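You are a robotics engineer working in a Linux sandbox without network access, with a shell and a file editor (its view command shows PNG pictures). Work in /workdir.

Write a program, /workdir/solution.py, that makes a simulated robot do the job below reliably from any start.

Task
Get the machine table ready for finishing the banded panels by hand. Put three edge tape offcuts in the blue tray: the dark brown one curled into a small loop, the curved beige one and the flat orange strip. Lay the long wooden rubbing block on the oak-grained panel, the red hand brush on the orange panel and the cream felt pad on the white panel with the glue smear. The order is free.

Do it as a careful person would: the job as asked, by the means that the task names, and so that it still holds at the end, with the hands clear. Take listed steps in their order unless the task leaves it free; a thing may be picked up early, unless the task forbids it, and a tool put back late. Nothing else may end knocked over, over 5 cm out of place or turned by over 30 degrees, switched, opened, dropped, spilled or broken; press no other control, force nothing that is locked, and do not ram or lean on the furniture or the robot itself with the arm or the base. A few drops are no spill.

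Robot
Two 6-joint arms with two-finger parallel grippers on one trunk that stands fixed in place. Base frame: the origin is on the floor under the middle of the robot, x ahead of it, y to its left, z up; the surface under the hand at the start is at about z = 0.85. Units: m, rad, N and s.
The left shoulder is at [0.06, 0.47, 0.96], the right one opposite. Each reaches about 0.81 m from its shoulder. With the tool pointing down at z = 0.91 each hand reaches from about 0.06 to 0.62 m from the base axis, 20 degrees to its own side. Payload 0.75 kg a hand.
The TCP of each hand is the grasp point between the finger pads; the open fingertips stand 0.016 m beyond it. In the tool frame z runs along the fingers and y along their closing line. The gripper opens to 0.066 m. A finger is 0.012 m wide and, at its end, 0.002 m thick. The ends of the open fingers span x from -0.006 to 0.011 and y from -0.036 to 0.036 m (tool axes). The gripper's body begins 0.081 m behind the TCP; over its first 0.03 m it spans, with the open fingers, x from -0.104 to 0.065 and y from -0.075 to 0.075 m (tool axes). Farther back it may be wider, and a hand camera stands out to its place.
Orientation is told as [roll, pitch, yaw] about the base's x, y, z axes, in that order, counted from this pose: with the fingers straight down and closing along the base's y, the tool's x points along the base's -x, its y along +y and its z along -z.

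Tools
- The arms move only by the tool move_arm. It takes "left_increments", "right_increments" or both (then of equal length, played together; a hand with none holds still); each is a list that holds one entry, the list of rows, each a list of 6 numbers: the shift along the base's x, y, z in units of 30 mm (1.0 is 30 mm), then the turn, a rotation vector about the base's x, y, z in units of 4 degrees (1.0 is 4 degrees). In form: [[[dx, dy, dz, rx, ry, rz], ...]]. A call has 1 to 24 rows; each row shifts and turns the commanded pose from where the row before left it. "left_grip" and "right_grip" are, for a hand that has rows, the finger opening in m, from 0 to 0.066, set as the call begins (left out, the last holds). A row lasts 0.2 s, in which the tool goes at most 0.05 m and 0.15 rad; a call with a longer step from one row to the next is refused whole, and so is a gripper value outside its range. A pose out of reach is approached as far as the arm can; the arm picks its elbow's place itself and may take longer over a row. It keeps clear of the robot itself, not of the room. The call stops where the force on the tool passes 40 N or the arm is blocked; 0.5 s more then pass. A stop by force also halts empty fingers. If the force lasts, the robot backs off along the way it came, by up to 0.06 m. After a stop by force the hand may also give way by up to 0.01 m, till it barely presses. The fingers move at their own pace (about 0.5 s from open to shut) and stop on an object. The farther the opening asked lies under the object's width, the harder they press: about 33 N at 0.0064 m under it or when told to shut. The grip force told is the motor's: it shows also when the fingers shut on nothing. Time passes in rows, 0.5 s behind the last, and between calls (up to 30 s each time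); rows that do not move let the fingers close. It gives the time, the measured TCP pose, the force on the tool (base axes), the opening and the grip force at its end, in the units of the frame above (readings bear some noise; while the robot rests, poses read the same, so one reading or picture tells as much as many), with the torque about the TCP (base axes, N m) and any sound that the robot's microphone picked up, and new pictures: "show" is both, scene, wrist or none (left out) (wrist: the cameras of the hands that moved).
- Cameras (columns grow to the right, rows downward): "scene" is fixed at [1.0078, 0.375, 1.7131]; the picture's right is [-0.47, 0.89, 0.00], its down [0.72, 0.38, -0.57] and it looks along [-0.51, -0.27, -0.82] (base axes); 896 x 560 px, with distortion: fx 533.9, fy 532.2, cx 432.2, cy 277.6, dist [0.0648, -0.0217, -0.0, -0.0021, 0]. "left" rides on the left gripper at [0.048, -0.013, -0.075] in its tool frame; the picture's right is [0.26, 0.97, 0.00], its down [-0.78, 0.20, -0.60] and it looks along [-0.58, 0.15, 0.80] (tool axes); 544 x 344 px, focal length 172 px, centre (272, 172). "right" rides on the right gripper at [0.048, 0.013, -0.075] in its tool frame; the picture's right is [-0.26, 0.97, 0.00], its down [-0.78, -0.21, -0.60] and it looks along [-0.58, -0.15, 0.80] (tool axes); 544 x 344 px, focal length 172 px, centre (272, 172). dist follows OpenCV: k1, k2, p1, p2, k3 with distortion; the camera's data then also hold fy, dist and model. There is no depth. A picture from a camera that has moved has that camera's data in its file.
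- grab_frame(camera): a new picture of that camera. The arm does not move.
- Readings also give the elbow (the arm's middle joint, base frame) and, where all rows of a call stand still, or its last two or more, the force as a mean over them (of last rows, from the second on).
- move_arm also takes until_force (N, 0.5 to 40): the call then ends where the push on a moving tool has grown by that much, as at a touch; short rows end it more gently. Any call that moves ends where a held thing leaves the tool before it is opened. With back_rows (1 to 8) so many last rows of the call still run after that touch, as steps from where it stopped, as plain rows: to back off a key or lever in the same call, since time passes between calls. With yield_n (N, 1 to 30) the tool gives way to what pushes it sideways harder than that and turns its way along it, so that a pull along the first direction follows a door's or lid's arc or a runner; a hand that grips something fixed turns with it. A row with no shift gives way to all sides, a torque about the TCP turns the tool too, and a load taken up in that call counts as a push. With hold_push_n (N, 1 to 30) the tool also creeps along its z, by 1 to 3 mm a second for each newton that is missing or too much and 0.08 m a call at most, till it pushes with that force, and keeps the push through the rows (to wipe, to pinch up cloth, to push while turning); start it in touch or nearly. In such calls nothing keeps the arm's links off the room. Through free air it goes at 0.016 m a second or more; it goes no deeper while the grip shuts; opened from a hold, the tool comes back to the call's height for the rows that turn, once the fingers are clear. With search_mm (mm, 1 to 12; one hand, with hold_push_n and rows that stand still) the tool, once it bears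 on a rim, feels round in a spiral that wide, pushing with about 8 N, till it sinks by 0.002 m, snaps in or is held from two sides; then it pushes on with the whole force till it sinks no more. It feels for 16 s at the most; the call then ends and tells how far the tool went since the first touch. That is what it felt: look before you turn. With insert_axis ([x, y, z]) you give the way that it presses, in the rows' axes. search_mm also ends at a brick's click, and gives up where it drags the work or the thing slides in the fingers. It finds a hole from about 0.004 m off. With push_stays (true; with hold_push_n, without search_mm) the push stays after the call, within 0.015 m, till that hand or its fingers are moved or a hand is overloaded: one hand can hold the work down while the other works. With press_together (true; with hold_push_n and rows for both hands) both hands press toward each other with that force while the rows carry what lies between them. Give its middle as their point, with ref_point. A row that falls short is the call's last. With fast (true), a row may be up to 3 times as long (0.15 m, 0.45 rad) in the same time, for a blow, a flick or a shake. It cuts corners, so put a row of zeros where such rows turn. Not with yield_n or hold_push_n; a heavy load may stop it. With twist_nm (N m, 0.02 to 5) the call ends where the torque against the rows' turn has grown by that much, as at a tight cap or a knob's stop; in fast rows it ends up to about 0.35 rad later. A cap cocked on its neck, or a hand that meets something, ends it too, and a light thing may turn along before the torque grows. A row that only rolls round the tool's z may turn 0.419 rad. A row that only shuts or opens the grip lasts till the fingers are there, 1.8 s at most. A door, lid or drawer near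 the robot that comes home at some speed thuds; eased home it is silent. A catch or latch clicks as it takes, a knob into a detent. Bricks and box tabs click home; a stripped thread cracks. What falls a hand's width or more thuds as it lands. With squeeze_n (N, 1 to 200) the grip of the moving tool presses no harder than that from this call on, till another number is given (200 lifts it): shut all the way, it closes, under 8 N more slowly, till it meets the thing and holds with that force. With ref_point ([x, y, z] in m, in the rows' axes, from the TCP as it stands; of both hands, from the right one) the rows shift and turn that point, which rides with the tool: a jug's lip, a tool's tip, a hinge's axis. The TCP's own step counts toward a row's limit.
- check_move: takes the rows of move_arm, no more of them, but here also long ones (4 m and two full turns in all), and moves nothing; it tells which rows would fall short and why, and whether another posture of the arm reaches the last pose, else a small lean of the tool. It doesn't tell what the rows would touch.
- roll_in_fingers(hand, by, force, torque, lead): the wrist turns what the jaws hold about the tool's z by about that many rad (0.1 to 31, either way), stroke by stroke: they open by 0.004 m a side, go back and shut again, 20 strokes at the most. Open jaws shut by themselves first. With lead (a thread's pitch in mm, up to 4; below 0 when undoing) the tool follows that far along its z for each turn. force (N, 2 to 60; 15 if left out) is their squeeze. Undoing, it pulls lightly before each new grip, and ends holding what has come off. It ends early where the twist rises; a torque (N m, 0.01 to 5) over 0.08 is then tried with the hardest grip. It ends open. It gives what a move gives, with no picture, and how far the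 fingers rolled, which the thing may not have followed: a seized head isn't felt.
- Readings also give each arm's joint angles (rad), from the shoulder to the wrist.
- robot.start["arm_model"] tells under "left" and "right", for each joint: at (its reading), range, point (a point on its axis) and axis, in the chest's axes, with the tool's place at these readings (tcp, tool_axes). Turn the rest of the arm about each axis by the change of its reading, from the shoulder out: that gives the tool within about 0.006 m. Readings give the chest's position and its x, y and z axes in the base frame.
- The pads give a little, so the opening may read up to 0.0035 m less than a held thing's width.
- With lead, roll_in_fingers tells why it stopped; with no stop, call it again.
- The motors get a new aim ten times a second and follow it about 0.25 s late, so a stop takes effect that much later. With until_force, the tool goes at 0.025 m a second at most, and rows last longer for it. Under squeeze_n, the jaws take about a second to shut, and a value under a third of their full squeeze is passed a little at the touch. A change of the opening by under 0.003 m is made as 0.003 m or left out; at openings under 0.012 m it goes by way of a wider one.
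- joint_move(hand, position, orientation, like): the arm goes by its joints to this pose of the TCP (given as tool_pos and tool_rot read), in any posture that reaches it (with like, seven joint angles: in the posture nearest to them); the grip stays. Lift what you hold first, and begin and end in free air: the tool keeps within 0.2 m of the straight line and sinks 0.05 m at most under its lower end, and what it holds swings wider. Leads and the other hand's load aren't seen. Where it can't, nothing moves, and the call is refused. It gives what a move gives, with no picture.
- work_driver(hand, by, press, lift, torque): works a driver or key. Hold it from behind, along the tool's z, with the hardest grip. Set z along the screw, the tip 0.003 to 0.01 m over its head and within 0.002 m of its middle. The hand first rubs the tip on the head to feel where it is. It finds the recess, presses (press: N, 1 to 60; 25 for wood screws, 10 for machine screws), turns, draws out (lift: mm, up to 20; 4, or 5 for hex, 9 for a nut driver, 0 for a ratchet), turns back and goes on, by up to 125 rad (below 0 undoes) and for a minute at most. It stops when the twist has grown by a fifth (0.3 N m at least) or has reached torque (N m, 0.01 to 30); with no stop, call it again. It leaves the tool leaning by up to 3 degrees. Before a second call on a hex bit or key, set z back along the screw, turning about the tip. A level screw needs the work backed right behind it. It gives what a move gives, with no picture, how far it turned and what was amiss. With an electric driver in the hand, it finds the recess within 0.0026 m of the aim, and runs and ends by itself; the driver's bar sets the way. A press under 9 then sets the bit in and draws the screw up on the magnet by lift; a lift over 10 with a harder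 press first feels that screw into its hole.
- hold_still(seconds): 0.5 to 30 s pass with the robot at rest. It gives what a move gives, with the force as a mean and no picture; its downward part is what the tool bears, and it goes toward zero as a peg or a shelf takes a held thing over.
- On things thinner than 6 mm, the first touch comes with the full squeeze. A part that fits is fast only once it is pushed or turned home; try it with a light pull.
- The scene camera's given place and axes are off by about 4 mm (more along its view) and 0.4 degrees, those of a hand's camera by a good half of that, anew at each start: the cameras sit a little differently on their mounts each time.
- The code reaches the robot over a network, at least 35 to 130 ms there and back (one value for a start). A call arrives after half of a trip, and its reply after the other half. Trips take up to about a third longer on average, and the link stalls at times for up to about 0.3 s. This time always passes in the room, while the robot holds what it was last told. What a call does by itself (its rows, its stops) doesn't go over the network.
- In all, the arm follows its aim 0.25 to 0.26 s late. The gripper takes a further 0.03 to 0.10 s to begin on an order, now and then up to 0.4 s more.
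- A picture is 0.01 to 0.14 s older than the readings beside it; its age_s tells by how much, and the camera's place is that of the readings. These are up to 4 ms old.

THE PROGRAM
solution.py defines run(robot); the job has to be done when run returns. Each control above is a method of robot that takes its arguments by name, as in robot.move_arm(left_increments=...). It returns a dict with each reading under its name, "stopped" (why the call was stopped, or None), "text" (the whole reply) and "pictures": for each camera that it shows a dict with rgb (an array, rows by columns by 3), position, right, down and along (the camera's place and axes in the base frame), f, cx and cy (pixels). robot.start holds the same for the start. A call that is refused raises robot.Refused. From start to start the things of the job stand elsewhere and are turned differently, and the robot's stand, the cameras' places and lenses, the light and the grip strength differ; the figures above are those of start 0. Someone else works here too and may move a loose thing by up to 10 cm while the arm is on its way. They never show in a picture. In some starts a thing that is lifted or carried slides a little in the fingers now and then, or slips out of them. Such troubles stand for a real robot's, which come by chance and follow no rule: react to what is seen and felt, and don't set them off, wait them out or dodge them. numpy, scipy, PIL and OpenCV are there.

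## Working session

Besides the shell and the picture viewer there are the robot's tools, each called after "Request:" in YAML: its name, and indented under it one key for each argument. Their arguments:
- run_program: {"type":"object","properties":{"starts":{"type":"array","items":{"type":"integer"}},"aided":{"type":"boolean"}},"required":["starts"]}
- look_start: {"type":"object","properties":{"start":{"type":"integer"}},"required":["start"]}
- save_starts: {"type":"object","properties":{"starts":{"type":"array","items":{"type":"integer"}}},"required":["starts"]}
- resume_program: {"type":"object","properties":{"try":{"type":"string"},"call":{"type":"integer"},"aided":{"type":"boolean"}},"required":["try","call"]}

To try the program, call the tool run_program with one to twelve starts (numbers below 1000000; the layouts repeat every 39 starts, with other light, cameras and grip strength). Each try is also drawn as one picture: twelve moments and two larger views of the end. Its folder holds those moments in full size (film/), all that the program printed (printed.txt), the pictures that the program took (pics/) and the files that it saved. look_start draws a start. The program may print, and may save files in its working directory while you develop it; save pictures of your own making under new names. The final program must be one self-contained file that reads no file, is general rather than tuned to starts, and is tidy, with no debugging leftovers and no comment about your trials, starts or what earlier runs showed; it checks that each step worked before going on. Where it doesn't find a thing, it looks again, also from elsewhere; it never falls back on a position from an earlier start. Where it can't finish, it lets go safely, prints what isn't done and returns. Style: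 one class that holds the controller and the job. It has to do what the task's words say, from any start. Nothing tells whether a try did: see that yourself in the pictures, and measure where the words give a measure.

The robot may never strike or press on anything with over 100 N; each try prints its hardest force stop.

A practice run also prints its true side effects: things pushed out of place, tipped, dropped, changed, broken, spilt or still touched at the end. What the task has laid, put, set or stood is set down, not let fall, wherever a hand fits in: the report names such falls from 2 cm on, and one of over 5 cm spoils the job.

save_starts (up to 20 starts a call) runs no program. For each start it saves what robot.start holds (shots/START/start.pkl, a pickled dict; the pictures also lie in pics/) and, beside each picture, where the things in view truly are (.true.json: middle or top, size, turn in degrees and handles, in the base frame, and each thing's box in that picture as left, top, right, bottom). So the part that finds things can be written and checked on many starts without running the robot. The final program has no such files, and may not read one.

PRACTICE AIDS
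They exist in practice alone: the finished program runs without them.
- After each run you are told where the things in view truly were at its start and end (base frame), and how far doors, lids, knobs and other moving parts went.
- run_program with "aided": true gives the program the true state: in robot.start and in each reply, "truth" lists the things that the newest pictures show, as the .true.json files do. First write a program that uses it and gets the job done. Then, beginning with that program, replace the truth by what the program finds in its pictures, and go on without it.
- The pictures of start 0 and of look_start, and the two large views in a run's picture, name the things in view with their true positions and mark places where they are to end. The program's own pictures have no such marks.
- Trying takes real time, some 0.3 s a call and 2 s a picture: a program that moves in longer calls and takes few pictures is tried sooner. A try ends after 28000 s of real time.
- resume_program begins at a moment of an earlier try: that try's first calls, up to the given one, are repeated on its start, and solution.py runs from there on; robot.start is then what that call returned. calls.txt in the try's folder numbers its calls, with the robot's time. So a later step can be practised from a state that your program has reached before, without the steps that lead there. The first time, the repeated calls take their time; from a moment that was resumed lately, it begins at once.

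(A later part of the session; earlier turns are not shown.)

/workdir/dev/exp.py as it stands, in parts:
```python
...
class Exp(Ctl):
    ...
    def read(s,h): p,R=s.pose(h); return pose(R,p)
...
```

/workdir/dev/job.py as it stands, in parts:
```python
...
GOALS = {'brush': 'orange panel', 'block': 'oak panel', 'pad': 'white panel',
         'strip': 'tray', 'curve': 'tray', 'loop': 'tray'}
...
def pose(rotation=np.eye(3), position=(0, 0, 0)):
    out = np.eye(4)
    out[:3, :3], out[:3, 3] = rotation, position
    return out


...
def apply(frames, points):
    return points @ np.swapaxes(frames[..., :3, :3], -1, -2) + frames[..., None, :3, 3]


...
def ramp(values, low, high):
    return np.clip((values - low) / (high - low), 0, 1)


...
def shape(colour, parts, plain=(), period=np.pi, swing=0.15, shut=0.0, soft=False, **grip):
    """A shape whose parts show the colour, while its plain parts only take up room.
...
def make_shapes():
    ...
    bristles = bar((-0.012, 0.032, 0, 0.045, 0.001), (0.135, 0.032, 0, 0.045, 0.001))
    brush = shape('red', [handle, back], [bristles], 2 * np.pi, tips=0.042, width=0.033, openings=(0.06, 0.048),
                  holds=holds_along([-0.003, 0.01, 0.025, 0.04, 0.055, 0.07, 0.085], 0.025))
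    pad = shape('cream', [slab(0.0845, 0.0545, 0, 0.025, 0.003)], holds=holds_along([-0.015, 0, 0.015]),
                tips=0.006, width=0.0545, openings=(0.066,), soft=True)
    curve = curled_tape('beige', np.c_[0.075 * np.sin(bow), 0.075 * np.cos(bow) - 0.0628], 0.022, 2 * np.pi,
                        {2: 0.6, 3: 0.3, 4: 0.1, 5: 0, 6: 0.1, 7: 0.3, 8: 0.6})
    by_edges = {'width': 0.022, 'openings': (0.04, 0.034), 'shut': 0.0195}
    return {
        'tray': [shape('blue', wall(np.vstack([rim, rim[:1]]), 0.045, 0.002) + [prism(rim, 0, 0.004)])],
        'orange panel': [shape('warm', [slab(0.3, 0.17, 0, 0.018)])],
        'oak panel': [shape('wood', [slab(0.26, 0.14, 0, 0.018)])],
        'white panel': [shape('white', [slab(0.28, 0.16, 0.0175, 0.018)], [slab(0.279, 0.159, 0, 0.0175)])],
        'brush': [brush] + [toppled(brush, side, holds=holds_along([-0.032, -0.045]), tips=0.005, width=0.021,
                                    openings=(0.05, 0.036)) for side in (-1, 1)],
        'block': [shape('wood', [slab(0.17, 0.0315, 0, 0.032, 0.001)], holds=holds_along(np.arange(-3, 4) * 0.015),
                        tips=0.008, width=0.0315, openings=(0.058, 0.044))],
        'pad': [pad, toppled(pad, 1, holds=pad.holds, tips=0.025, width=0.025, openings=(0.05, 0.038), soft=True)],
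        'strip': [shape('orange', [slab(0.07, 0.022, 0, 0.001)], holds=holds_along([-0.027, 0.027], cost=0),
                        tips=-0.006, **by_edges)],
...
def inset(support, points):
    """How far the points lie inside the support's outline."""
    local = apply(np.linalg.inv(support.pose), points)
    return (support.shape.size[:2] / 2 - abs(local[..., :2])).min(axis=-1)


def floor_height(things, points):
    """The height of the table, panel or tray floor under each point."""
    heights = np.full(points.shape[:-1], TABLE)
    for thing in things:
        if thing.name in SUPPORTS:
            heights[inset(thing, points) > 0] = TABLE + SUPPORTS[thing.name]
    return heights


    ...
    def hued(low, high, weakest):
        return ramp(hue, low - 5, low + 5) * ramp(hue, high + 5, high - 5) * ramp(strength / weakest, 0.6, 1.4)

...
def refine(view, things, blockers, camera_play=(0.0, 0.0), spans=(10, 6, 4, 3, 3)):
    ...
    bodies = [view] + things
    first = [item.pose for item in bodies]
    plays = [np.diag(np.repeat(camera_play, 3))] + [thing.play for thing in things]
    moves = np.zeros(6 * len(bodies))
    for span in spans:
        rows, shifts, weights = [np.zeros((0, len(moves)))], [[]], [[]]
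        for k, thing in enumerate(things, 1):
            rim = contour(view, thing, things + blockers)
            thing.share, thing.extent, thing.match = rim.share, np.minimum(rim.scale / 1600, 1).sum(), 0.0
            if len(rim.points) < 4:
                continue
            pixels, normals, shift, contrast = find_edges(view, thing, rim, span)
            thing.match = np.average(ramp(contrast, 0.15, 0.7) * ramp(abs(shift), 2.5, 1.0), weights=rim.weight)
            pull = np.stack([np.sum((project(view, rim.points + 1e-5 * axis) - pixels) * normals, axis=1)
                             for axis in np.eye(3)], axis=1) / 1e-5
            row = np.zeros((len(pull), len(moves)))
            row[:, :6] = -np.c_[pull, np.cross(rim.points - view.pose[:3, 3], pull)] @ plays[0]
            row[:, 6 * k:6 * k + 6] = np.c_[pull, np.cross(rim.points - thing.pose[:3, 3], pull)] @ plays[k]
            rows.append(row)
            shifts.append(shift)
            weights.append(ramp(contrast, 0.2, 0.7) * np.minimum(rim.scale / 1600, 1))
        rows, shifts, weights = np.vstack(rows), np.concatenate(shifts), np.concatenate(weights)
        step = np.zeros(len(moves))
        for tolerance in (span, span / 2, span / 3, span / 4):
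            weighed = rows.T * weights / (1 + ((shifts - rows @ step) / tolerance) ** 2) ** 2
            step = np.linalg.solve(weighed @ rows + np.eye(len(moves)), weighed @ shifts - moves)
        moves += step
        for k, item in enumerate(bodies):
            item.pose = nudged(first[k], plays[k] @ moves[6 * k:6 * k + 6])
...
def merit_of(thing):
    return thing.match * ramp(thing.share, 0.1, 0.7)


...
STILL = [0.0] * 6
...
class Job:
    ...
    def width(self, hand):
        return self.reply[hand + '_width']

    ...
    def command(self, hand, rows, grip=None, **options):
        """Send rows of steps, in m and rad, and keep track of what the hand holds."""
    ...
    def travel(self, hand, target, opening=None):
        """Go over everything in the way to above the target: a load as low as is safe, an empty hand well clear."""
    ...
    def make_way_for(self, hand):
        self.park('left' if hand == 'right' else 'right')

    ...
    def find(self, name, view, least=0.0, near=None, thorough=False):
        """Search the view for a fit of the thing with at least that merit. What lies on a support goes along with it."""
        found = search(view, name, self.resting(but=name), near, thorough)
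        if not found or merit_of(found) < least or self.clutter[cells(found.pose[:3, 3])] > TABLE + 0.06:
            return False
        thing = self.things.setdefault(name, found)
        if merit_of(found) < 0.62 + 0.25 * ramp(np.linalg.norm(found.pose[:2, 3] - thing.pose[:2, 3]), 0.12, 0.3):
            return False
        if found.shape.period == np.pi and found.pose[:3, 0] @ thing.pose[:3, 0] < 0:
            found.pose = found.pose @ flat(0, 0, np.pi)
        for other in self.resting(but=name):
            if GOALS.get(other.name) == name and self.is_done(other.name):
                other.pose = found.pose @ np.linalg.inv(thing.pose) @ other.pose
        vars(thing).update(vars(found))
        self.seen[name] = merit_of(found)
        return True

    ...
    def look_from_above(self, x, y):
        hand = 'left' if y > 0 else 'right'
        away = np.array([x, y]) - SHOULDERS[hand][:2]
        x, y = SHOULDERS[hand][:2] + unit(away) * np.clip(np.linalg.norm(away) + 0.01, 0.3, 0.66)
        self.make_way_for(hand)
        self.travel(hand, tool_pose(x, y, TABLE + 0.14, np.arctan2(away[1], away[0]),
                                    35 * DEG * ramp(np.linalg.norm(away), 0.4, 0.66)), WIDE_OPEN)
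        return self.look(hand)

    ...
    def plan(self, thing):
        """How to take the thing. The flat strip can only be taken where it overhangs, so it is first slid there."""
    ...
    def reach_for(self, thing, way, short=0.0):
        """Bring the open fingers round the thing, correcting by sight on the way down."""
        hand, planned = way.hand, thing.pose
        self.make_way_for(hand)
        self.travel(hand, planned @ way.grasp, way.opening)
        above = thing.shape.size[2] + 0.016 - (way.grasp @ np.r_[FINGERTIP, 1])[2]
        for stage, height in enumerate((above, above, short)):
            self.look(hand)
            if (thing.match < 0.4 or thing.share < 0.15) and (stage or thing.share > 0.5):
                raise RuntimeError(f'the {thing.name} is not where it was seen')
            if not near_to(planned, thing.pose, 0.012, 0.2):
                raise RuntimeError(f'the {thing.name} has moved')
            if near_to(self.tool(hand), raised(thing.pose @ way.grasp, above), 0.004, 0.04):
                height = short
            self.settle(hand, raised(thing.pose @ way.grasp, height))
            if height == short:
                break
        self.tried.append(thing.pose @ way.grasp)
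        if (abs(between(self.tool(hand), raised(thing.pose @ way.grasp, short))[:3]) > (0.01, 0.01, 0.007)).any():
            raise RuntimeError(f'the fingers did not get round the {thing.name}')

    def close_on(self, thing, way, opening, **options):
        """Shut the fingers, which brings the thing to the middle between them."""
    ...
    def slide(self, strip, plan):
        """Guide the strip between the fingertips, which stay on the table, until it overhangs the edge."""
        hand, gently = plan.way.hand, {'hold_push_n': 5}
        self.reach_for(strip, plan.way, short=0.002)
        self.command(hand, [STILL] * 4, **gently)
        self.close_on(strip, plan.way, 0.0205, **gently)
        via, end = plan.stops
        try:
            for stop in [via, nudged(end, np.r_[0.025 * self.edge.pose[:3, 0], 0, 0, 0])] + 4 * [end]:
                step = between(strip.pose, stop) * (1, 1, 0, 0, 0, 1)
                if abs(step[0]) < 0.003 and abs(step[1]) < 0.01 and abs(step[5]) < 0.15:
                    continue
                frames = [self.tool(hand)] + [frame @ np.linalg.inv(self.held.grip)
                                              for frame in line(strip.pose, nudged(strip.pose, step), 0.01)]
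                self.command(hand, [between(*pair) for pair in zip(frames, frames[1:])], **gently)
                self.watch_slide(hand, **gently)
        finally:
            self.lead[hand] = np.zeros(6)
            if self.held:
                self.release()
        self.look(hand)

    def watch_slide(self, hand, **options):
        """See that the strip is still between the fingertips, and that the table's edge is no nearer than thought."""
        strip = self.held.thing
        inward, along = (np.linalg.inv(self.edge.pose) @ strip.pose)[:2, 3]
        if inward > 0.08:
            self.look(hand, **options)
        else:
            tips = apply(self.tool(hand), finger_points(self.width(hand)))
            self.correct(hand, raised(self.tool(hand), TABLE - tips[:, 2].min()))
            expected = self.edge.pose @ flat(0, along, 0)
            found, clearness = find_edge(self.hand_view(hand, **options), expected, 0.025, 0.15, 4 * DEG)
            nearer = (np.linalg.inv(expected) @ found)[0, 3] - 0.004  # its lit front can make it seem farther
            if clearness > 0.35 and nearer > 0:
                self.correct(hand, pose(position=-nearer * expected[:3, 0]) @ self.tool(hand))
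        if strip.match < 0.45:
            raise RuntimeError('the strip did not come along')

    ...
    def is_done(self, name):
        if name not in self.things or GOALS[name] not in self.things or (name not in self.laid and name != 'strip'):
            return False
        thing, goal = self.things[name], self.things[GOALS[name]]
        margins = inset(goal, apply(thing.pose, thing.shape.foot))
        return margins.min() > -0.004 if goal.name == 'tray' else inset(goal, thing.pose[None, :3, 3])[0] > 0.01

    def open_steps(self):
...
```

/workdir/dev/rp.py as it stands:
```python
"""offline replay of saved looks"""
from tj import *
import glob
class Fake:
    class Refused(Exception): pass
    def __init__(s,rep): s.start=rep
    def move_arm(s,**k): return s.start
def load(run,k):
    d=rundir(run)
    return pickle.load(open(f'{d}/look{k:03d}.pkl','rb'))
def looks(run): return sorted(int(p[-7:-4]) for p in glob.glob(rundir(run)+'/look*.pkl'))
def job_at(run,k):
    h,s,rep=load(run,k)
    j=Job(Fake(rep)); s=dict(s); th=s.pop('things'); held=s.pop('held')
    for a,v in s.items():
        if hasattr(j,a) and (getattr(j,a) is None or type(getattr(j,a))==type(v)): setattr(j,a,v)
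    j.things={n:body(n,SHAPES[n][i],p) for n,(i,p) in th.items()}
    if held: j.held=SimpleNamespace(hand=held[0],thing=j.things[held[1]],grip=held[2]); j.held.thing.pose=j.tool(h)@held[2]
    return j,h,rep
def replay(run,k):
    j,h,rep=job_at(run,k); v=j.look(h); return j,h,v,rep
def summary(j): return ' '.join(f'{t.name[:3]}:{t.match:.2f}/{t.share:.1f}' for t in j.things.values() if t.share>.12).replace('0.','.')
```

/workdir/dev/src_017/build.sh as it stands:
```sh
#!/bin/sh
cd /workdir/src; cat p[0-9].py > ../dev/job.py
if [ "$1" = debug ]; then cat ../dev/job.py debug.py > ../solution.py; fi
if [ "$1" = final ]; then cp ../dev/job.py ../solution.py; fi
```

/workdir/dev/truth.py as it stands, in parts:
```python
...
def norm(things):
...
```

Request:
resume_program:
  try: "019_start56"
  call: 213
  aided: true

```text
start 56: the program ran to its end; ended at 546 s after 168 calls; force stops 3, the hardest at 40 N; side effects: none; picture: runs/020_start56/film.png
truly, at the start (base frame, m): curled dark offcut middle [0.328, 0.142, 0.859], turned 158.0 degrees; blue offcut tray middle [0.509, -0.058, 0.872], turned -83.0 degrees; curled tape offcut middle [0.355, -0.022, 0.861], turned -51.0 degrees; wooden rubbing block middle [0.505, -0.243, 0.866], turned -165.0 degrees; oak drawer panel middle [0.684, -0.14, 0.859], turned 90.0 degrees; hand brush middle [0.395, 0.266, 0.889], turned 21.0 degrees; orange shelf panel middle [0.729, 0.195, 0.859], turned 152.0 degrees; hard felt pad middle [0.332, -0.2, 0.862], turned 93.0 degrees; white door panel middle [0.593, -0.415, 0.859], turned 177.0 degrees; tape offcut middle [0.517, -0.174, 0.85], turned 14.0 degrees; tape offcut middle [0.498, -0.069, 0.854], turned -83.0 degrees; tape offcut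 middle [0.523, -0.057, 0.854], turned -83.0 degrees; tape offcut middle [0.549, -0.066, 0.854], turned -83.0 degrees; spares drawer middle [0.412, 0.213, 0.677], slid to 0.0 (shut 0.0, open 0.34)
truly, at the end (base frame, m): curled dark offcut middle [0.524, -0.018, 0.864], turned 122.0 degrees; blue offcut tray middle [0.51, -0.055, 0.872], turned -83.0 degrees; curled tape offcut middle [0.482, -0.074, 0.866], turned -87.0 degrees; wooden rubbing block middle [0.684, -0.181, 0.884], turned -135.0 degrees; oak drawer panel middle [0.684, -0.14, 0.859], turned 90.0 degrees; hand brush middle [0.73, 0.186, 0.907], turned 152.0 degrees; orange shelf panel middle [0.729, 0.195, 0.859], turned 152.0 degrees; hard felt pad middle [0.582, -0.415, 0.88], turned 42.0 degrees; white door panel middle [0.593, -0.415, 0.859], turned 177.0 degrees; tape offcut middle [0.351, -0.277, 0.85], turned 178.0 degrees; tool drawer middle [0.412, -0.247, 0.677], slid to 0.0 (shut 0.0, open 0.34); tape offcut middle [0.499, -0.066, 0.854], turned -83.0 degrees; tape offcut middle [0.524, -0.055, 0.854], turned -83.0 degrees; tape offcut middle [0.55, -0.064, 0.854], turned -83.0 degrees; part label middle [0.684, -0.14, 0.868], turned 90.0 degrees; glue pot lid middle [0.67, 0.49, 0.976], turned to -0.0 degrees (shut 0.0, open 105.0)
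truly, parts that move: spares drawer slides from 0 (shut) to 340 (open) mm: 0 at the start, 0 to 0 on the way, 0 at the end; glue pot lid turns from 0 (shut) to 105 (open) degrees: -0 at the start, -0 to -0 on the way, -0 at the end; pressure roller turns from 0 (shut) to 360 (open) degrees: 0 at the start, 0 to 0 on the way, 0 at the end; main switch turns from 0 (shut) to 60 (open) degrees: 60 at the start, 60 to 60 on the way, 60 at the end; tool drawer slides from 0 (shut) to 340 (open) mm: 0 at the start, 0 to 0 on the way, 0 at the end; glue roller turns from 0 (shut) to 360 (open) degrees: 0 at the start, 0 to 0 on the way, 0 at the end
push5 [ 2.  2. 19.] z-2.9 w0.0401  | [-1.  0. -1.] z-2.8 w0.0256 STOP
push5 [ 3.  2. 20.] z-2.9 w0.0403  | [ 2. -3. 12.] z-2.9 w0.022 
push5 [ 4.  2. 20.] z-2.7 w0.0407  | [-4. -3.  7.] z-2.6 w0.0218 
none [ 2.  1. 18.] z-2.8 w0.0407  | [-0.  0. -0.] z-2.9 w0.0218 STOP
none [ 2.  1. 19.] z-2.7 w0.0403  | [-1. -2. 14.] z-2.8 w0.0218 
none [ 2.  1. 18.] z-2.9 w0.0401  | [ 2.  0. 16.] z-2.7 w0.0218 
push2 [ 2.  1. 13.] z-2.6 w0.04  | [-0. -0.  9.] z-2.7 w0.0216 
push2 [2. 2. 8.] z-2.5 w0.0403  | [-0. -1.  5.] z-2.8 w0.0218 
push2 [-1. -1.  7.] z-2.6 w0.0398  | [2. 0. 8.] z-2.8 w0.0218 
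lift1 [ 4.  1. 17.] z-2.8 w0.0403  | [-4. -4. 10.] z-2.8 w0.0218 
lift1 [-0.  1. 17.] z-2.8 w0.04  | [-3. -3. 11.] z-2.7 w0.0218 
lift1 [ 1.  2. 18.] z-2.5 w0.0407  | [-4. -2. 10.] z-2.6 w0.0218 
push5 [ 2.  2. 20.] z-2.6 w0.0407  | [-2. -2.  7.] z-2.7 w0.0218 
push5 [ 2.  0. 18.] z-2.7 w0.0403  | [-1.  0. -0.] z-2.8 w0.0218 STOP
push5 [ 2.  2. 17.] z-2.5 w0.04  | [-1. -1. 12.] z-2.6 w0.0216 
none [ 1.  1. 17.] z-2.8 w0.04  | [-2. -4. 11.] z-2.8 w0.0218 
none [ 2.  1. 20.] z-2.8 w0.0407  | [ 3.  1. 15.] z-2.5 w0.0218 
none [ 2.  2. 19.] z-2.7 w0.0403  | [-1. -3. 14.] z-2.7 w0.0218 
push2 [ 4.  2. 12.] z-2.5 w0.0401  | [-1. -2.  8.] z-2.7 w0.0218 
push2 [ 2.  1. 10.] z-2.6 w0.04  | [-0. -1.  6.] z-2.8 w0.0216 
push2 [2. 0. 9.] z-2.6 w0.0396  | [-0. -2.  8.] z-2.6 w0.0218 
lift1 [ 4.  0. 18.] z-2.7 w0.0401  | [-3. -3. 10.] z-2.7 w0.0216 
lift1 [ 2.  2. 19.] z-2.6 w0.0398  | [-4. -3. 10.] z-2.5 w0.0218 
lift1 [ 1.  0. 17.] z-2.6 w0.0403  | [-0. -2. 11.] z-2.7 w0.0218
```

```bash
cd /workdir; sed -n 1,94p src/p1.py; cat src/p3.py src/p4.py
```

```text
"""Put three edge tape offcuts in the tray and lay block, brush and pad on their panels.

Things are found by fitting their known shapes to the colour edges in the pictures. The same fit
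tells where a hand's camera, and so the hand, truly is among them, which the joints do not.
"""
from copy import copy
from types import SimpleNamespace

import cv2
import numpy as np
from scipy.spatial import ConvexHull
from scipy.spatial.transform import Rotation

TABLE = 0.85
UP = np.array([0.0, 0.0, 1.0])
DEG = np.pi / 180
GOALS = {'brush': 'orange panel', 'block': 'oak panel', 'pad': 'white panel',
         'strip': 'tray', 'curve': 'tray', 'loop': 'tray'}
SUPPORTS = {'tray': 0.005, 'orange panel': 0.018, 'oak panel': 0.018, 'white panel': 0.018}  # floor heights


# ---------------------------------------------------------------- poses (4 x 4)

def pose(rotation=np.eye(3), position=(0, 0, 0)):
    out = np.eye(4)
    out[:3, :3], out[:3, 3] = rotation, position
    return out


def turn(vector):
    return Rotation.from_rotvec(vector).as_matrix()


def flat(x, y, yaw, z=0.0):
    """A level pose, or one for each entry where arrays are given."""
    x, y, yaw, z = np.broadcast_arrays(x, y, yaw, z)
    out = np.tile(np.eye(4), x.shape + (1, 1))
    out[..., 0, 0] = out[..., 1, 1] = np.cos(yaw)
    out[..., 1, 0], out[..., 0, 1] = np.sin(yaw), -np.sin(yaw)
    out[..., :3, 3] = np.stack([x, y, z], axis=-1)
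    return out


def raised(frames, height):
    return flat(0, 0, 0, height) @ frames


def apply(frames, points):
    return points @ np.swapaxes(frames[..., :3, :3], -1, -2) + frames[..., None, :3, 3]


def nudged(frames, step):
    """The frames shifted by step[:3] and turned about their own origins by step[3:]."""
    out = pose(turn(step[3:])) @ frames
    out[..., :3, 3] = frames[..., :3, 3] + step[:3]
    return out


def between(start, end):
    """The step that nudges start into end."""
    spin = Rotation.from_matrix(end[:3, :3] @ start[:3, :3].T).as_rotvec()
    return np.r_[end[:3, 3] - start[:3, 3], spin]


def yaw_of(frames):
    return np.arctan2(frames[..., 1, 0], frames[..., 0, 0])


def unit(vectors):
    return vectors / (np.linalg.norm(vectors, axis=-1, keepdims=True) + 1e-12)


def ramp(values, low, high):
    return np.clip((values - low) / (high - low), 0, 1)


def line(start, end, stride=0.02, spin=0.08):
    """Poses along the straight way to the end."""
    step = between(start, end)
    count = int(max(np.linalg.norm(step[:3]) / stride, np.linalg.norm(step[3:]) / spin)) + 1
    return [nudged(start, step * (k + 1) / count) for k in range(count)]


def near_to(first, second, shift, spin):
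    step = between(first, second)
    return np.linalg.norm(step[:3]) < shift and np.linalg.norm(step[3:]) < spin


def combinations(*ranges):
    return np.stack(np.meshgrid(*ranges, indexing='ij'), axis=-1).reshape(-1, len(ranges))


# ---------------------------------------------------------------- shapes, made of convex parts

# ---------------------------------------------------------------- the arms

SHOULDERS = {'left': np.array([0.06, 0.47, 0.96]), 'right': np.array([0.06, -0.47, 0.96])}
UPPER_ARM, FOREARM, HAND = 0.3059, 0.2999, 0.1997
LONGEST_SPAN = 0.583  # shoulder to wrist; a straighter arm reads wild forces
STICTION = np.array([0.003, 0.014, 0.007, 0.0025, 0.004, 0.002])  # rad that each joint trails its aim
DOWN = np.diag([-1.0, 1.0, -1.0])
FINGERTIP = np.array([0.0033, 0.0, 0.016])


def joints_for(hand, frames, longest=UPPER_ARM + FOREARM - 0.0005):
    """Waist, shoulder, elbow, forearm roll, wrist bend and wrist roll, and the span from shoulder to wrist.

    Beyond the longest span, the joints are those for the nearest pose of the same height and orientation.
    """
    along, closing = frames[..., :3, 2], frames[..., :3, 1]
    x, y, z = np.moveaxis(frames[..., :3, 3] - HAND * along - SHOULDERS[hand], -1, 0)
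    waist, radius = np.arctan2(y, x), np.hypot(x, y)
    span = np.hypot(radius, z)
    usable = np.clip(span, 0.05, longest)
    radius = np.sqrt(np.maximum(usable ** 2 - z ** 2, 0))
    lean = np.arctan2(radius, z) - np.arccos((UPPER_ARM ** 2 + usable ** 2 - FOREARM ** 2) / (2 * UPPER_ARM * usable))
    bend = np.arccos((usable ** 2 - UPPER_ARM ** 2 - FOREARM ** 2) / (2 * UPPER_ARM * FOREARM))
    level = np.sin(lean + bend)
    forearm = np.stack([level * np.cos(waist), level * np.sin(waist), np.cos(lean + bend)], axis=-1)
    elbow_axis = np.stack([-np.sin(waist), np.cos(waist), 0 * waist], axis=-1)
    wrist_axis = unit(np.cross(forearm, along))

    def angle(start, end, axis):
        return np.arctan2(np.sum(np.cross(start, end) * axis, axis=-1), np.sum(start * end, axis=-1))

    return np.stack([waist, lean, bend, angle(elbow_axis, wrist_axis, forearm), angle(forearm, along, wrist_axis),
                     angle(wrist_axis, closing, along)], axis=-1), span


def frame_for(hand, joints):
    frame = pose(position=SHOULDERS[hand])
    for angle, axis, length in zip(joints, (2, 1, 1, 2, 1, 2), (0, UPPER_ARM, FOREARM, 0, HAND, 0)):
        frame = frame @ pose(turn(angle * np.eye(3)[axis])) @ pose(position=length * UP)
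    return frame


def posture_cost(hand, frames, spare=0.013):
    """How awkward the tool poses, and those a little above them, are for the arm; infinite if out of reach.

    Some reach is kept spare for the gap between the true pose and the read one.
    """
    joints, span = joints_for(hand, raised(frames, 0.04))
    elbow, forearm, wrist, roll = np.moveaxis(joints, -1, 0)[2:]
    limits = np.array([ramp(span + spare, 0.53, 0.591), ramp(elbow, 2.3, 2.6), ramp(abs(forearm), 0.3, 1.5),
                       ramp(wrist, 2.0, 2.13), ramp(wrist, 0.5, 0.25), ramp(abs(roll), 2.3, 2.9)])
    return np.where(limits.max(axis=0) < 1, 1.5 * (np.sum(limits ** 2, axis=0) + limits[0] ** 2), np.inf)


def tool_pose(x, y, z, yaw, tilt=0.0):
    """The tool with its fingertips at that point, closing across yaw and leaning toward it by tilt."""
    return flat(x, y, yaw, z + 0.008) @ pose(turn([0, -tilt, 0]) @ DOWN) @ pose(position=0.008 * UP - FINGERTIP)


def finger_points(opening):
    """Points on both fingers, in the tool's axes."""
    tip, root = FINGERS[1].solids[0][:4], FINGERS[1].solids[1][4:]
    tip, root = (np.vstack([ring, (ring + np.roll(ring, 1, axis=0))[1::2] / 2]) for ring in (tip, root))
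    knuckle = combinations([-0.021, 0.032], [0, 0.01, 0.02, 0.03], [-0.048, -0.06, -0.072])
    points = np.vstack([*np.linspace(tip, root, 8), knuckle]) + (0, opening / 2, 0)
    return np.vstack([points, points * (1, -1, 1)])


PALM_POINTS = np.vstack([combinations(np.linspace(-0.104, 0.065, 13), np.linspace(-0.075, 0.075, 11), [-0.081]),
                         combinations([0.04, 0.05, 0.06], np.linspace(-0.03, 0.03, 7), [-0.07]),  # the camera
                         combinations([-0.1, 0, 0.1], [-0.075, 0, 0.075], [-0.13]),
                         combinations([-0.05, 0.05], [-0.05, 0.05], [-HAND])])


def hand_points(opening):
    return np.vstack([finger_points(opening), PALM_POINTS])


# ---------------------------------------------------------------- free space

CELL = 0.003
GRID = combinations(np.arange(0.05, 0.95, CELL), np.arange(-0.75, 0.75, CELL)).reshape(300, 500, 2)


def cells(points):
    index = np.round((points[..., :2] - GRID[0, 0]) / CELL).astype(int)
    return np.clip(index[..., 0], 0, GRID.shape[0] - 1), np.clip(index[..., 1], 0, GRID.shape[1] - 1)


def height_map(things, clutter):
    heights = clutter.copy()
    for thing in things:
        for solid in thing.shape.solids:
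            corners = apply(thing.pose, solid)
            mask = np.zeros(heights.shape, np.uint8)
            cv2.fillConvexPoly(mask, cv2.convexHull(np.int32(cells(corners)[::-1]).T.copy()), 1)
            heights = np.maximum(heights, mask * np.float32(corners[:, 2].max()))
    return heights


def distance_field(heights, floor):
    """A function that tells how far points are from whatever rises above the floor."""
    levels = np.arange(floor + 0.004, TABLE + 0.25, CELL)
    field = [np.full(heights.shape, 1.0, np.float32)]
    for level in levels:
        beside = cv2.distanceTransform(np.uint8(heights < level), cv2.DIST_L2, 5) * CELL - CELL / 2
        field.append(np.minimum(beside, field[-1] + CELL))
    field = np.array(field[1:])
    return lambda points: field[(np.clip((points[..., 2] - levels[0]) / CELL, 0, len(levels) - 1).astype(int),) + cells(points)]


def crowding(distances, wanted):
    """The cost of the least of each row of distances being under the wanted one."""
    least = distances.min(axis=-1)
    return 3 * ramp(least, wanted, 0) ** 2 + 10 * np.mean(distances <= 0, axis=-1) ** 0.3


def clutter_heights(views, things, edge):
    """How high dark or gaudy things that are no part of the job may stand, as far as no view rules it out."""
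    columns = at_height(GRID[::4, ::4], TABLE)
    points = columns + np.arange(0.0, 0.18, 0.01)[:, None, None, None] * UP
    filled, seen = np.ones(points.shape[:-1], bool), np.zeros(columns.shape[:-1], bool)
    for view in views:
        red, yellow, light = np.moveaxis(view.tint, -1, 0)
        odd = (light - 3 * np.maximum(red, 0) < -0.65) | (np.hypot(red, yellow) > 0.3)
        odd = np.uint8(odd & (cv2.dilate(silhouettes(view, things), np.ones((9, 9))) == 0))
        odd = cv2.morphologyEx(cv2.morphologyEx(odd, cv2.MORPH_OPEN, np.ones((3, 3))), cv2.MORPH_CLOSE, np.ones((25, 25)))
        pixels = project(view, points)
        shown = sample(view.clear, pixels) > 0.99
        filled &= ~shown | (sample(odd, pixels) > 0)
        seen |= shown[0]
    filled[1:] = np.logical_and.accumulate(filled[1:], axis=0)
    tops = 0.01 * filled[1:].sum(axis=0) * (filled[0] & seen & (apply(np.linalg.inv(edge), columns)[..., 0] > 0.03))
    tops = cv2.morphologyEx(np.float32(tops), cv2.MORPH_OPEN, np.ones((2, 2)))
    return TABLE + cv2.resize(cv2.dilate(tops, np.ones((3, 3))), GRID.shape[1::-1], interpolation=cv2.INTER_NEAREST)


def find_edge(view, guess, reach, length, spin):
    """The pose of the table's near edge, sought round a guess, and how clearly it shows.

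    Its x points onto the table and its y runs along the edge.
    """
    red, yellow, light = np.moveaxis(view.tint, -1, 0)
    bare = ramp(np.hypot(red, yellow), 0.06, 0.03) * ramp(light, -0.7, -0.2)
    xs, ys = np.arange(-reach, reach, 0.001), np.linspace(-length, length, 141)
    best = (-np.inf, guess)
    for yaw in np.arange(-spin, spin + 0.001, DEG / 4):
        pixels = project(view, apply(guess @ flat(0, 0, yaw), at_height(combinations(xs, ys), 0)))
        like, shown = (sample(image, pixels).reshape(len(xs), len(ys)) for image in (bare, view.clear))
        shown = (shown[8:] > 0.99) & (shown[:-8] > 0.99)
        rises = sum(like[4 + k:len(xs) - 4 + k] - like[4 - k:len(xs) - 4 - k] for k in range(1, 5)) / 4
        profile = (rises * shown).sum(axis=1) / np.maximum(shown.sum(axis=1), 40) * (1 + 2 * xs[4:-4])
        if profile.max() > best[0]:
            best = (profile.max(), guess @ flat(0, 0, yaw) @ flat(xs[4 + profile.argmax()], 0, 0))
    return best[1], best[0]


# ---------------------------------------------------------------- choosing grips and places

OVERHANG = 0.022  # how far the flat strip is slid out over the table's edge


def wariness(frames, tried):
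    """The cost of the frames being much like those that were tried before."""
    costs = np.zeros(len(frames))
    for other in tried:
        shifts, spins = np.sum((frames - other)[:, :3, 3] ** 2, axis=1), np.sum((frames - other)[:, :3, :3] ** 2, axis=(1, 2))
        costs += 2 * np.exp(-shifts / 0.02 ** 2 - spins / 0.35 ** 2)
    return costs


def grasps(thing, holds, tips, distance, tried):
    """Ways to take the thing, cheapest first; a way's grasp is the tool's pose in the thing's axes."""
    form = thing.shape
    rows = [(hold, flip, tilt) for hold in holds for flip in (0, np.pi) for tilt in np.arange(-25, 51, 5) * DEG]
    local = np.array([tool_pose(x, y, tips, yaw + flip, tilt) for (x, y, yaw, _), flip, tilt in rows])
    costs = np.array([hold[3] + 1.5 * tilt ** 2 for hold, _, tilt in rows])
    palms = apply(local, PALM_POINTS)
    outside = (np.einsum('gnk,pfk->gnpf', palms, form.planes[..., :3]) + form.planes[..., 3]).max(axis=3).min(axis=2)
    costs += crowding(np.minimum(outside, palms[..., 2]), 0.02)
    frames = thing.pose @ local
    costs += wariness(frames, tried) + 0.3 * (1 + frames[:, 0, 0])  # the camera should face the table
    tight = np.array([crowding(distance(apply(frames, hand_points(opening))), 0.012) + 0.3 * k
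                      for k, opening in enumerate(form.openings)])
    costs += tight.min(axis=0)
    ways = [SimpleNamespace(cost=cost, hand=hand, grasp=grasp, opening=form.openings[k]) for hand in SHOULDERS
            for cost, grasp, k in zip(costs + posture_cost(hand, frames), local, tight.argmin(axis=0))]
    return sorted((way for way in ways if np.isfinite(way.cost)), key=lambda way: way.cost)


def spots_on(support, thing, heights, shared):
    """Poses for the thing on the support, with their costs; if shared, it should keep to one side.

    In the tray, a pose may lie a little above the floor so that the hand stays clear of the rim.
    """
    half, floor, walled = support.shape.size[:2] / 2, SUPPORTS[support.name], support.name == 'tray'
    x, y, yaw = combinations(np.linspace(-0.7, 0.7, 19), np.linspace(-0.7, 0.7, 15), np.arange(0, 360, 7.5) * DEG).T
    local = flat(x * half[0], y * half[1], yaw, floor)
    points = apply(local, thing.shape.underside)
    margin = (half - abs(apply(local, thing.shape.foot)[..., :2])).min(axis=(1, 2))
    costs = (0.5 if walled else 3.0) * (x ** 2 + y ** 2) + 8 * ramp(margin, 0.012, -0.04) ** 2
    costs += 3 * ramp((half - abs(points[..., :2])).min(axis=(1, 2)), 0.005, -0.12)
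    if shared:
        costs += 40 * (np.minimum(points[..., 1].max(axis=1), -points[..., 1].min(axis=1)) + 0.03)
    inside = margin > (0.004 if walled else -0.04)
    frames, distance = support.pose @ local[inside], distance_field(heights, TABLE + floor)
    costs = costs[inside] + crowding(distance(apply(frames, thing.shape.underside)), 0.007)
    lifts = (0.003, 0.008, 0.013) if walled else (0.0,)
    return SimpleNamespace(base=support, poses=np.vstack([raised(frames, lift) for lift in lifts]), distance=distance,
                           costs=np.concatenate([costs + 5000 * lift ** 2 for lift in lifts]))


def spots_on_table(edge, goal, thing, heights, cost):
    """Free poses on the table from which to take the thing anew, best with a leaning grip that reaches far."""
    x, y, yaw = combinations(np.arange(0.06, 0.3, 0.02), np.arange(-0.3, 0.4, 0.02), np.arange(0, 360, 15) * DEG).T
    local, distance = flat(x, y, yaw), distance_field(heights, TABLE)
    points, frames = apply(local, thing.shape.underside), edge.pose @ local
    costs = cost + 15 * np.hypot(x - 0.1, frames[:, 1, 3] - goal.pose[1, 3]) + 5 * (points[..., 0].min(axis=1) < 0.01)
    costs += 2 * crowding(distance(apply(edge.pose, points)), 0.02)
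    x, y, yaw, _ = thing.shape.holds[-1]
    tools = frames @ tool_pose(x, y, thing.shape.tips, yaw + np.pi, 50 * DEG)
    costs += np.minimum(posture_cost('left' if goal.pose[1, 3] > 0 else 'right', tools), 5)
    costs += crowding(distance(apply(tools, PALM_POINTS[::4])), 0.04)
    return SimpleNamespace(base=edge, poses=frames, costs=costs, distance=distance)


def best_spot(hand, spots, grasp, opening, start, bound, error=None):
    """The cost and pose of the cheapest spot, if it is under the bound, for a tool that comes from start."""
    tools = spots.poses @ grasp
    turning = abs(joints_for(hand, tools)[0][:, 5] - joints_for(hand, start)[0][5])
    costs = posture_cost(hand, tools) if error is None else posture_cost(hand, nudged(tools, -error), 0)
    costs += spots.costs + 0.15 * turning + 0.2 * (1 + tools[:, 0, 0])
    costs += np.linalg.norm(tools[:, :2, 3] - start[:2, 3], axis=1)
    best, points = (np.inf, None), hand_points(opening)
    for batch in np.array_split(np.argsort(costs), len(costs) // 200 + 1)[:12]:
        if costs[batch[0]] < min(bound, best[0]):
            full = costs[batch] + 1.5 * crowding(spots.distance(apply(tools[batch], points)), 0.012)
            best = min(best, (full.min(), spots.poses[batch[full.argmin()]]), key=lambda spot: spot[0])
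    return best


def plan_carry(thing, ways, choices):
    """The cheapest of the ways to take the thing, counting the best spot among the choices that it allows."""
    best = SimpleNamespace(cost=np.inf)
    for spots in choices:
        for way in ways:
            if way.cost + spots.costs.min() < best.cost:
                cost = way.cost + best_spot(way.hand, spots, way.grasp, thing.shape.openings[-1],
                                            thing.pose @ way.grasp, best.cost - way.cost)[0]
                if cost < best.cost:
                    best = SimpleNamespace(cost=cost, way=way)
    return best


def plan_laying(held, tool, error, choices):
    """The best spot for a held thing: its base, its floor and the thing's pose in the base's axes, pitched if need be."""
    best = SimpleNamespace(cost=np.inf)
    form, grasp = held.thing.shape, np.linalg.inv(held.grip)
    for spots in choices:
        for pitch in np.array([0, 4, -4, 8, -8, 15, -15, 25, -25, 40, -40, 60, -60]) * DEG:
            pitched = pose(turn(pitch * grasp[:3, 1]))
            lowest = apply(pitched, np.vstack(form.solids))[:, 2].min()
            pitched = raised(pitched, -min(lowest, apply(pitched @ grasp, FINGERTIP[None])[0, 2]))
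            extra = 200 * apply(pitched, form.foot)[:, 2].max()
            extra += 5 * crowding(apply(pitched @ grasp, PALM_POINTS)[:, 2], 0.012)
            cost, frame = best_spot(held.hand, spots, pitched @ grasp, form.openings[-1], tool, best.cost - extra, error)
            if cost + extra < best.cost:
                best = SimpleNamespace(cost=cost + extra, base=spots.base, floor=frame[2, 3],
                                       local=np.linalg.inv(spots.base.pose) @ frame @ pitched)
    return best


def plan_slide(strip, edge, heights, tried):
    """A way to take the strip by its trailing half, and the poses to slide it through till it overhangs the edge."""
    distance = distance_field(heights, TABLE)
    best = SimpleNamespace(cost=np.inf)
    exits = np.arange(-0.4, 0.4, 0.015)
    for way in grasps(strip, holds_along([-0.016, 0.016], cost=0), 0.0, distance, tried)[:40]:
        if way.cost > best.cost:
            break
        ends = edge.pose @ flat(0.035 - OVERHANG, exits, 0 if way.grasp[0, 3] > 0 else np.pi)
        points = np.vstack([strip.shape.underside, apply(way.grasp, hand_points(0.03)[::2])])
        spin = between(strip.pose, ends[0])[5]
        rolls = joints_for(way.hand, ends @ way.grasp)[0][:, 5] - joints_for(way.hand, strip.pose @ way.grasp)[0][5]
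        costs = way.cost + posture_cost(way.hand, ends @ way.grasp) + 0.5 * abs(spin) + 9 * (abs(rolls + spin) > np.pi)
        costs += 3 * np.linalg.norm(ends[:, :2, 3] - strip.pose[:2, 3], axis=1)
        costs += crowding(distance(apply(ends, points)), 0.04)
        for k in np.argsort(costs)[:8]:
            for share, aside in combinations([0.25, 0.5, 0.75], [0, -0.03, 0.03, -0.07, 0.07]):
                x, y = strip.pose[:2, 3] + share * (ends[k, :2, 3] - strip.pose[:2, 3]) + (0, aside)
                via = flat(x, y, yaw_of(ends[k]), TABLE)
                path = np.array(line(strip.pose, via, 0.01, 0.15) + line(via, ends[k], 0.01))
                gaps = distance(apply(path, points))
                cost = costs[k] + 5 * abs(aside) + 0.5 * crowding(gaps, 0.02).sum()
                if cost < best.cost:
                    best = SimpleNamespace(cost=cost, way=way, stops=[via, ends[k]])
    return best
```

```bash
cd /workdir; cp -r src dev/src_019; cp dev/job.py dev/job_019.py; python3 - <<'E'
import re
def sub(f,a,b):
    s=open(f).read(); assert s.count(a)==1,(f,a,s.count(a)); open(f,'w').write(s.replace(a,b))
sub('src/p2.py',"""    return {
        'red': hued(-15, 18, 0.3),
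        'orange': hued(24, 53, 0.22 - 0.11 * ramp(light, -0.35, -0.05)) * ramp(light, -1.4, -1.0),  # glare pales it
""","""    glare = ramp(light, -0.35, -0.05)  # it pales what is glossy
    return {
        'red': hued(-15, 18, 0.3 - 0.17 * glare),
        'orange': hued(24, 53, 0.22 - 0.13 * glare) * ramp(light, -1.4, -1.0),
""")
sub('src/p2.py',"""            thing.share, thing.extent, thing.match = rim.share, np.minimum(rim.scale / 1600, 1).sum(), 0.0
""","""            nearness = np.minimum(rim.scale / 1600, 1)
            thing.share, thing.extent, thing.match = rim.share, nearness.sum(), 0.0
""")
sub('src/p2.py',"""            thing.match = np.average(ramp(contrast, 0.15, 0.7) * ramp(abs(shift), 2.5, 1.0), weights=rim.weight)
""","""            hits = ramp(contrast, 0.15, 0.7) * ramp(abs(shift), 2.5, 1.0)
            thing.match = np.average(hits, weights=rim.weight * nearness)
""")
sub('src/p2.py',"weights.append(ramp(contrast, 0.2, 0.7) * np.minimum(rim.scale / 1600, 1))","weights.append(ramp(contrast, 0.2, 0.7) * nearness)")
sub('src/p5.py',"""        if merit_of(found) < 0.62 + 0.25 * ramp(np.linalg.norm(found.pose[:2, 3] - thing.pose[:2, 3]), 0.12, 0.3):
            return False
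""","""        surprise = ramp(np.linalg.norm(found.pose[:2, 3] - thing.pose[:2, 3]), 0.12, 0.3)
        if self.is_done(name) and not is_on(self.things[GOALS[name]], found):
            surprise = max(surprise, 0.8)
        if merit_of(found) < 0.62 + 0.25 * surprise:
            return False
""")
sub('src/p5.py',"""        if name not in self.things or GOALS[name] not in self.things or (name not in self.laid and name != 'strip'):
            return False
        thing, goal = self.things[name], self.things[GOALS[name]]
        margins = inset(goal, apply(thing.pose, thing.shape.foot))
        return margins.min() > -0.004 if goal.name == 'tray' else inset(goal, thing.pose[None, :3, 3])[0] > 0.01
""","""        \"\"\"Whether the thing was laid and is still on its goal. The strip cannot be taken out of the tray again.\"\"\"
        return ((name in self.laid or name == 'strip') and {name, GOALS[name]} <= self.things.keys()
                and is_on(self.things[GOALS[name]], self.things[name]))
""")
sub('src/p1.py',"""def floor_height(things, points):""","""def is_on(support, thing):
    \"\"\"Whether the thing is wholly within the tray, or has its middle well on the panel.\"\"\"
    if support.name == 'tray':
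        return inset(support, apply(thing.pose, thing.shape.foot)).min() > -0.004
    return inset(support, thing.pose[None, :3, 3])[0] > 0.01


def floor_height(things, points):""")
sub('src/p5.py',"""        self.make_way_for(hand)
        self.travel(hand, planned @ way.grasp, way.opening)
""","""        self.tried.append(planned @ way.grasp)
        self.make_way_for(hand)
        self.travel(hand, planned @ way.grasp, way.opening)
""")
sub('src/p5.py',"""        self.tried.append(thing.pose @ way.grasp)
        if (abs""","""        if (abs""")
sub('src/p5.py',"""        self.command(hand, [STILL] * 4, **gently)
        self.close_on(strip, plan.way, 0.0205, **gently)
""","""        self.command(hand, [STILL] * 4, hold_push_n=2)
        self.close_on(strip, plan.way, 0.0205, hold_push_n=2)
""")
sub('src/p5.py',"""        if strip.match < 0.45:
""","""        if strip.match < 0.45 and self.width(hand) < strip.shape.width - 0.0008:
""")
E
src/build.sh debug; cd dev; cat tj.py | head -30; cat v7.py; cat v2.py
```

```text
from job import *
import truth as _t, pickle
from PIL import Image
np.set_printoptions(precision=4,suppress=True,linewidth=200)
REN=dict(orange='orange panel',oak='oak panel',white='white panel',arc='curve')
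def things_from(T,shift=0.0005,spin=.005):
    out={}
    for n,t in T.items():
        n=REN.get(n,n)
        if n not in SHAPES: continue
        p=flat(*t['centre'][:2],np.radians(t['yaw']),t['foot_top_z'][0])
        if n=='curve': p=p@flat(-.0047,.017,.215,0)@flat(0,-.0122,0,0)
        out[n]=body(n,SHAPES[n][0],p); out[n].play=level_play(shift,spin)
    return out
def true_things(i,**k): return things_from(_t.truth(i),**k)
start=_t.start
def err(a,b):
    e=between(a.pose,b.pose); P=a.shape.period; return np.hypot(*e[:2])*1000,abs((e[5]+P/2)%P-P/2)/DEG
def draw(view,things,blockers=(),scale=1,extra=()):
    im=cv2.resize(np.clip(view.rgb,0,255).astype(np.uint8),None,fx=scale,fy=scale,interpolation=cv2.INTER_CUBIC)
    for t in things:
        rim=contour(view,t,list(things)+list(blockers),0.004)
        for u in project(view,rim.points): cv2.circle(im,tuple(np.round((u+.5)*scale*8-4).astype(int)),5,(0,255,0),-1,cv2.LINE_AA,3)
    for P in extra:
        for u in project(view,np.atleast_2d(P)): cv2.circle(im,tuple(np.round((u+.5)*scale*8-4).astype(int)),10,(255,0,255),-1,cv2.LINE_AA,3)
    return Image.fromarray(im)
import glob
def rundir(run):
    a,_,b=str(run).partition(':'); return glob.glob(f'/workdir/runs/{int(a):03d}_start{b or "*"}')[0]
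"""replay all looks of runs; show poor matches of things truly in place and big error changes"""
from rp import *
import sys,truth,time
from collections import defaultdict
M=defaultdict(list); t0=time.time(); n=0
for r in sys.argv[1:]:
    ks=looks(r)
    for k in ks:
        j,h,rep=job_at(r,k); e=j.error[h].copy(); first=h not in j.mounts
        T={REN.get(a,a):b for a,b in truth.norm(rep['truth']).items()}
        def off(t): return np.hypot(*(np.array(T[t.name]['centre'][:2])-(t.pose@np.r_[0,0,t.shape.size[2]/2,1])[:2])) if t.name in T else 9
        ok={t.name for t in j.things.values() if off(t)<(.03 if t.name=='curve' else .015)}
        j.look(h); n+=1; bad=''
        for t in j.things.values():
            if t.name in ok and t.share>.3:
                M[t.name].append(t.match)
                if t.match<.55: bad+=f' {t.name[:3]}:{t.match:.2f}/{t.share:.1f}'
        d=j.error[h]-e
        if not first and (np.linalg.norm(d[:3])>.011 or np.linalg.norm(d[3:])>5*DEG): bad+=f' jump {(d[:3]*1000).round()} {(d[3:]/DEG).round(1)}'
        if bad: print(f'{r}/{k}',h[0],bad,'H' if j.held else '',end=' | ',flush=True)
print('\n',n,'looks',round(time.time()-t0),'s')
for a,b in M.items(): print(a,len(b),np.percentile(b,[2,10,50]).round(2),end='; ')
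from rp import *
from sheet import sheet
ims=[]
for k,box,c in [(108,(130,0,300,170),'brown'),(107,(120,0,310,190),'brown'),(101,(150,0,320,170),'beige')]:
    j,h,v,rep=replay(13,k)
    x0,y0,x1,y1=box
    def im(a): return Image.fromarray(np.uint8(np.clip(a[y0:y1,x0:x1],0,255))).resize((300,300),Image.BICUBIC)
    ims+=[im(v.rgb*1.6),im(128+v.tint[...,0]*400),im(128+v.tint[...,1]*400),im(255+v.tint[...,2]*120),im(v.colours[c]*255)]
sheet(ims,'/workdir/view/a.png',5)
```

```bash
cd /workdir/dev; export OMP_NUM_THREADS=1 OPENBLAS_NUM_THREADS=1; rm -rf /tmp/old; mkdir /tmp/old; cp *.py /tmp/old; cp job_019.py /tmp/old/job.py; R="19:53 19:56 19:57 19:58 19:59 19:60 19:61 19:62 19:80 19:81 19:87 18:47 18:69"; (cd /tmp/old; python3 v7.py $R > /tmp/old.txt 2>&1 &) ; python3 v7.py $R > /tmp/new.txt 2>&1; sleep 15; for f in old new; do tail -2 /tmp/$f.txt; echo; head -1 /tmp/$f.txt | tr '|' '\n' | grep -o -E ' (tra|ora|oak|whi|bru|blo|pad|str|loo|cur|jump)' | sort | uniq -c | tr '\n' ' '; echo; done; head -1 /tmp/new.txt | tr '|' '\n' | grep -E 'bru|blo|jump|tra|ora|oak|whi' | tr '\n' '|'
```

```text
 672 looks 91 s
tray 262 [0.6  0.78 0.94]; orange panel 154 [0.46 0.78 0.94]; oak panel 211 [0.76 0.93 0.98]; brush 157 [0.37 0.78 0.95]; block 256 [0.81 0.9  0.96]; pad 180 [0.42 0.56 0.84]; loop 188 [0.6  0.72 0.93]; curve 234 [0.57 0.74 0.92]; white panel 158 [0.74 0.83 0.95]; strip 335 [0.56 0.9  1.  ]; 
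      1  blo      12  bru       4  cur      17  jump       3  loo       4  ora      18  pad       7  str       3  tra       1  whi 
 672 looks 91 s
tray 262 [0.6  0.78 0.94]; orange panel 154 [0.45 0.78 0.94]; oak panel 211 [0.76 0.93 0.98]; brush 157 [0.66 0.83 0.95]; block 255 [0.81 0.89 0.96]; pad 180 [0.39 0.54 0.83]; loop 188 [0.61 0.72 0.93]; curve 234 [0.57 0.75 0.92]; white panel 158 [0.72 0.83 0.94]; strip 335 [0.6 0.9 1. ]; 
      1  blo       2  bru       4  cur      17  jump       2  loo       4  ora      20  pad       6  str       3  tra       2  whi 
 19:56/24 l  bru:0.30/0.8 H | 19:57/41 l  ora:0.40/0.3 H | 19:58/4 l  jump [11. -5.  9.] [-2.8 -4.4 -2.7]  | 19:58/12 r  whi:0.52/0.3  | 19:58/18 r  whi:0.24/0.3  | 19:58/55 l  jump [-4. 10. -3.] [1.9 4.6 0.8]  | 19:59/6 l  bru:0.32/0.8 H | 19:59/11 r  jump [-10.   6.  -5.] [0.1 2.2 0.9]  | 19:59/14 r  jump [ 6. -0.  2.] [-0.6 -4.9 -2.4] H | 19:60/10 r  jump [ -1. -10.  -5.] [-2.7  0.5 -2.7]  | 19:60/14 r  tra:0.53/0.3 H | 19:61/20 r  blo:0.33/0.8 H | 19:61/21 r  jump [-5. 10. -4.] [-1.7  0.5 -1. ] H | 19:61/51 r  jump [ -8.  -3. -11.] [0.2 0.7 0.3] H | 19:61/55 l  jump [ 7. -1.  6.] [-0.4 -5.6  0.5]  | 19:61/58 l  jump [ -5.  -1. -10.] [-0.7  2.9 -0.8] H | 19:80/4 r  jump [ -7.  -2. -10.] [-2.6  4.  -1.8]  | 19:80/7 r  jump [ 6. -1. 10.] [ 2.  -3.   0.5] H | 19:80/52 l  jump [ -0.   5. -17.] [-1.1 -0.6  0.3]  | 19:80/56 l  jump [ 1.  0. 11.] [-0.2  1.5  0.6] H | 19:81/7 l  jump [-2. -8.  8.] [ 3.6 -0.7 -0.5] H | 19:81/9 l  jump [ 3.  5. -3.] [-4.8  0.2  1.4]  | 19:81/14 r  tra:0.13/0.4 H | 19:87/48 l  ora:0.44/0.8  | 19:87/49 l  ora:0.45/0.8  | 19:87/50 l  ora:0.29/0.5 H | 18:47/2 r  tra:0.42/0.3  | 18:47/11 r  jump [ -0. -11.  -7.] [-2.8  1.7 -2.5]  | 18:69/18 r  jump [  5. -10.   5.] [-0.2 -2.7 -0.3]  |
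```

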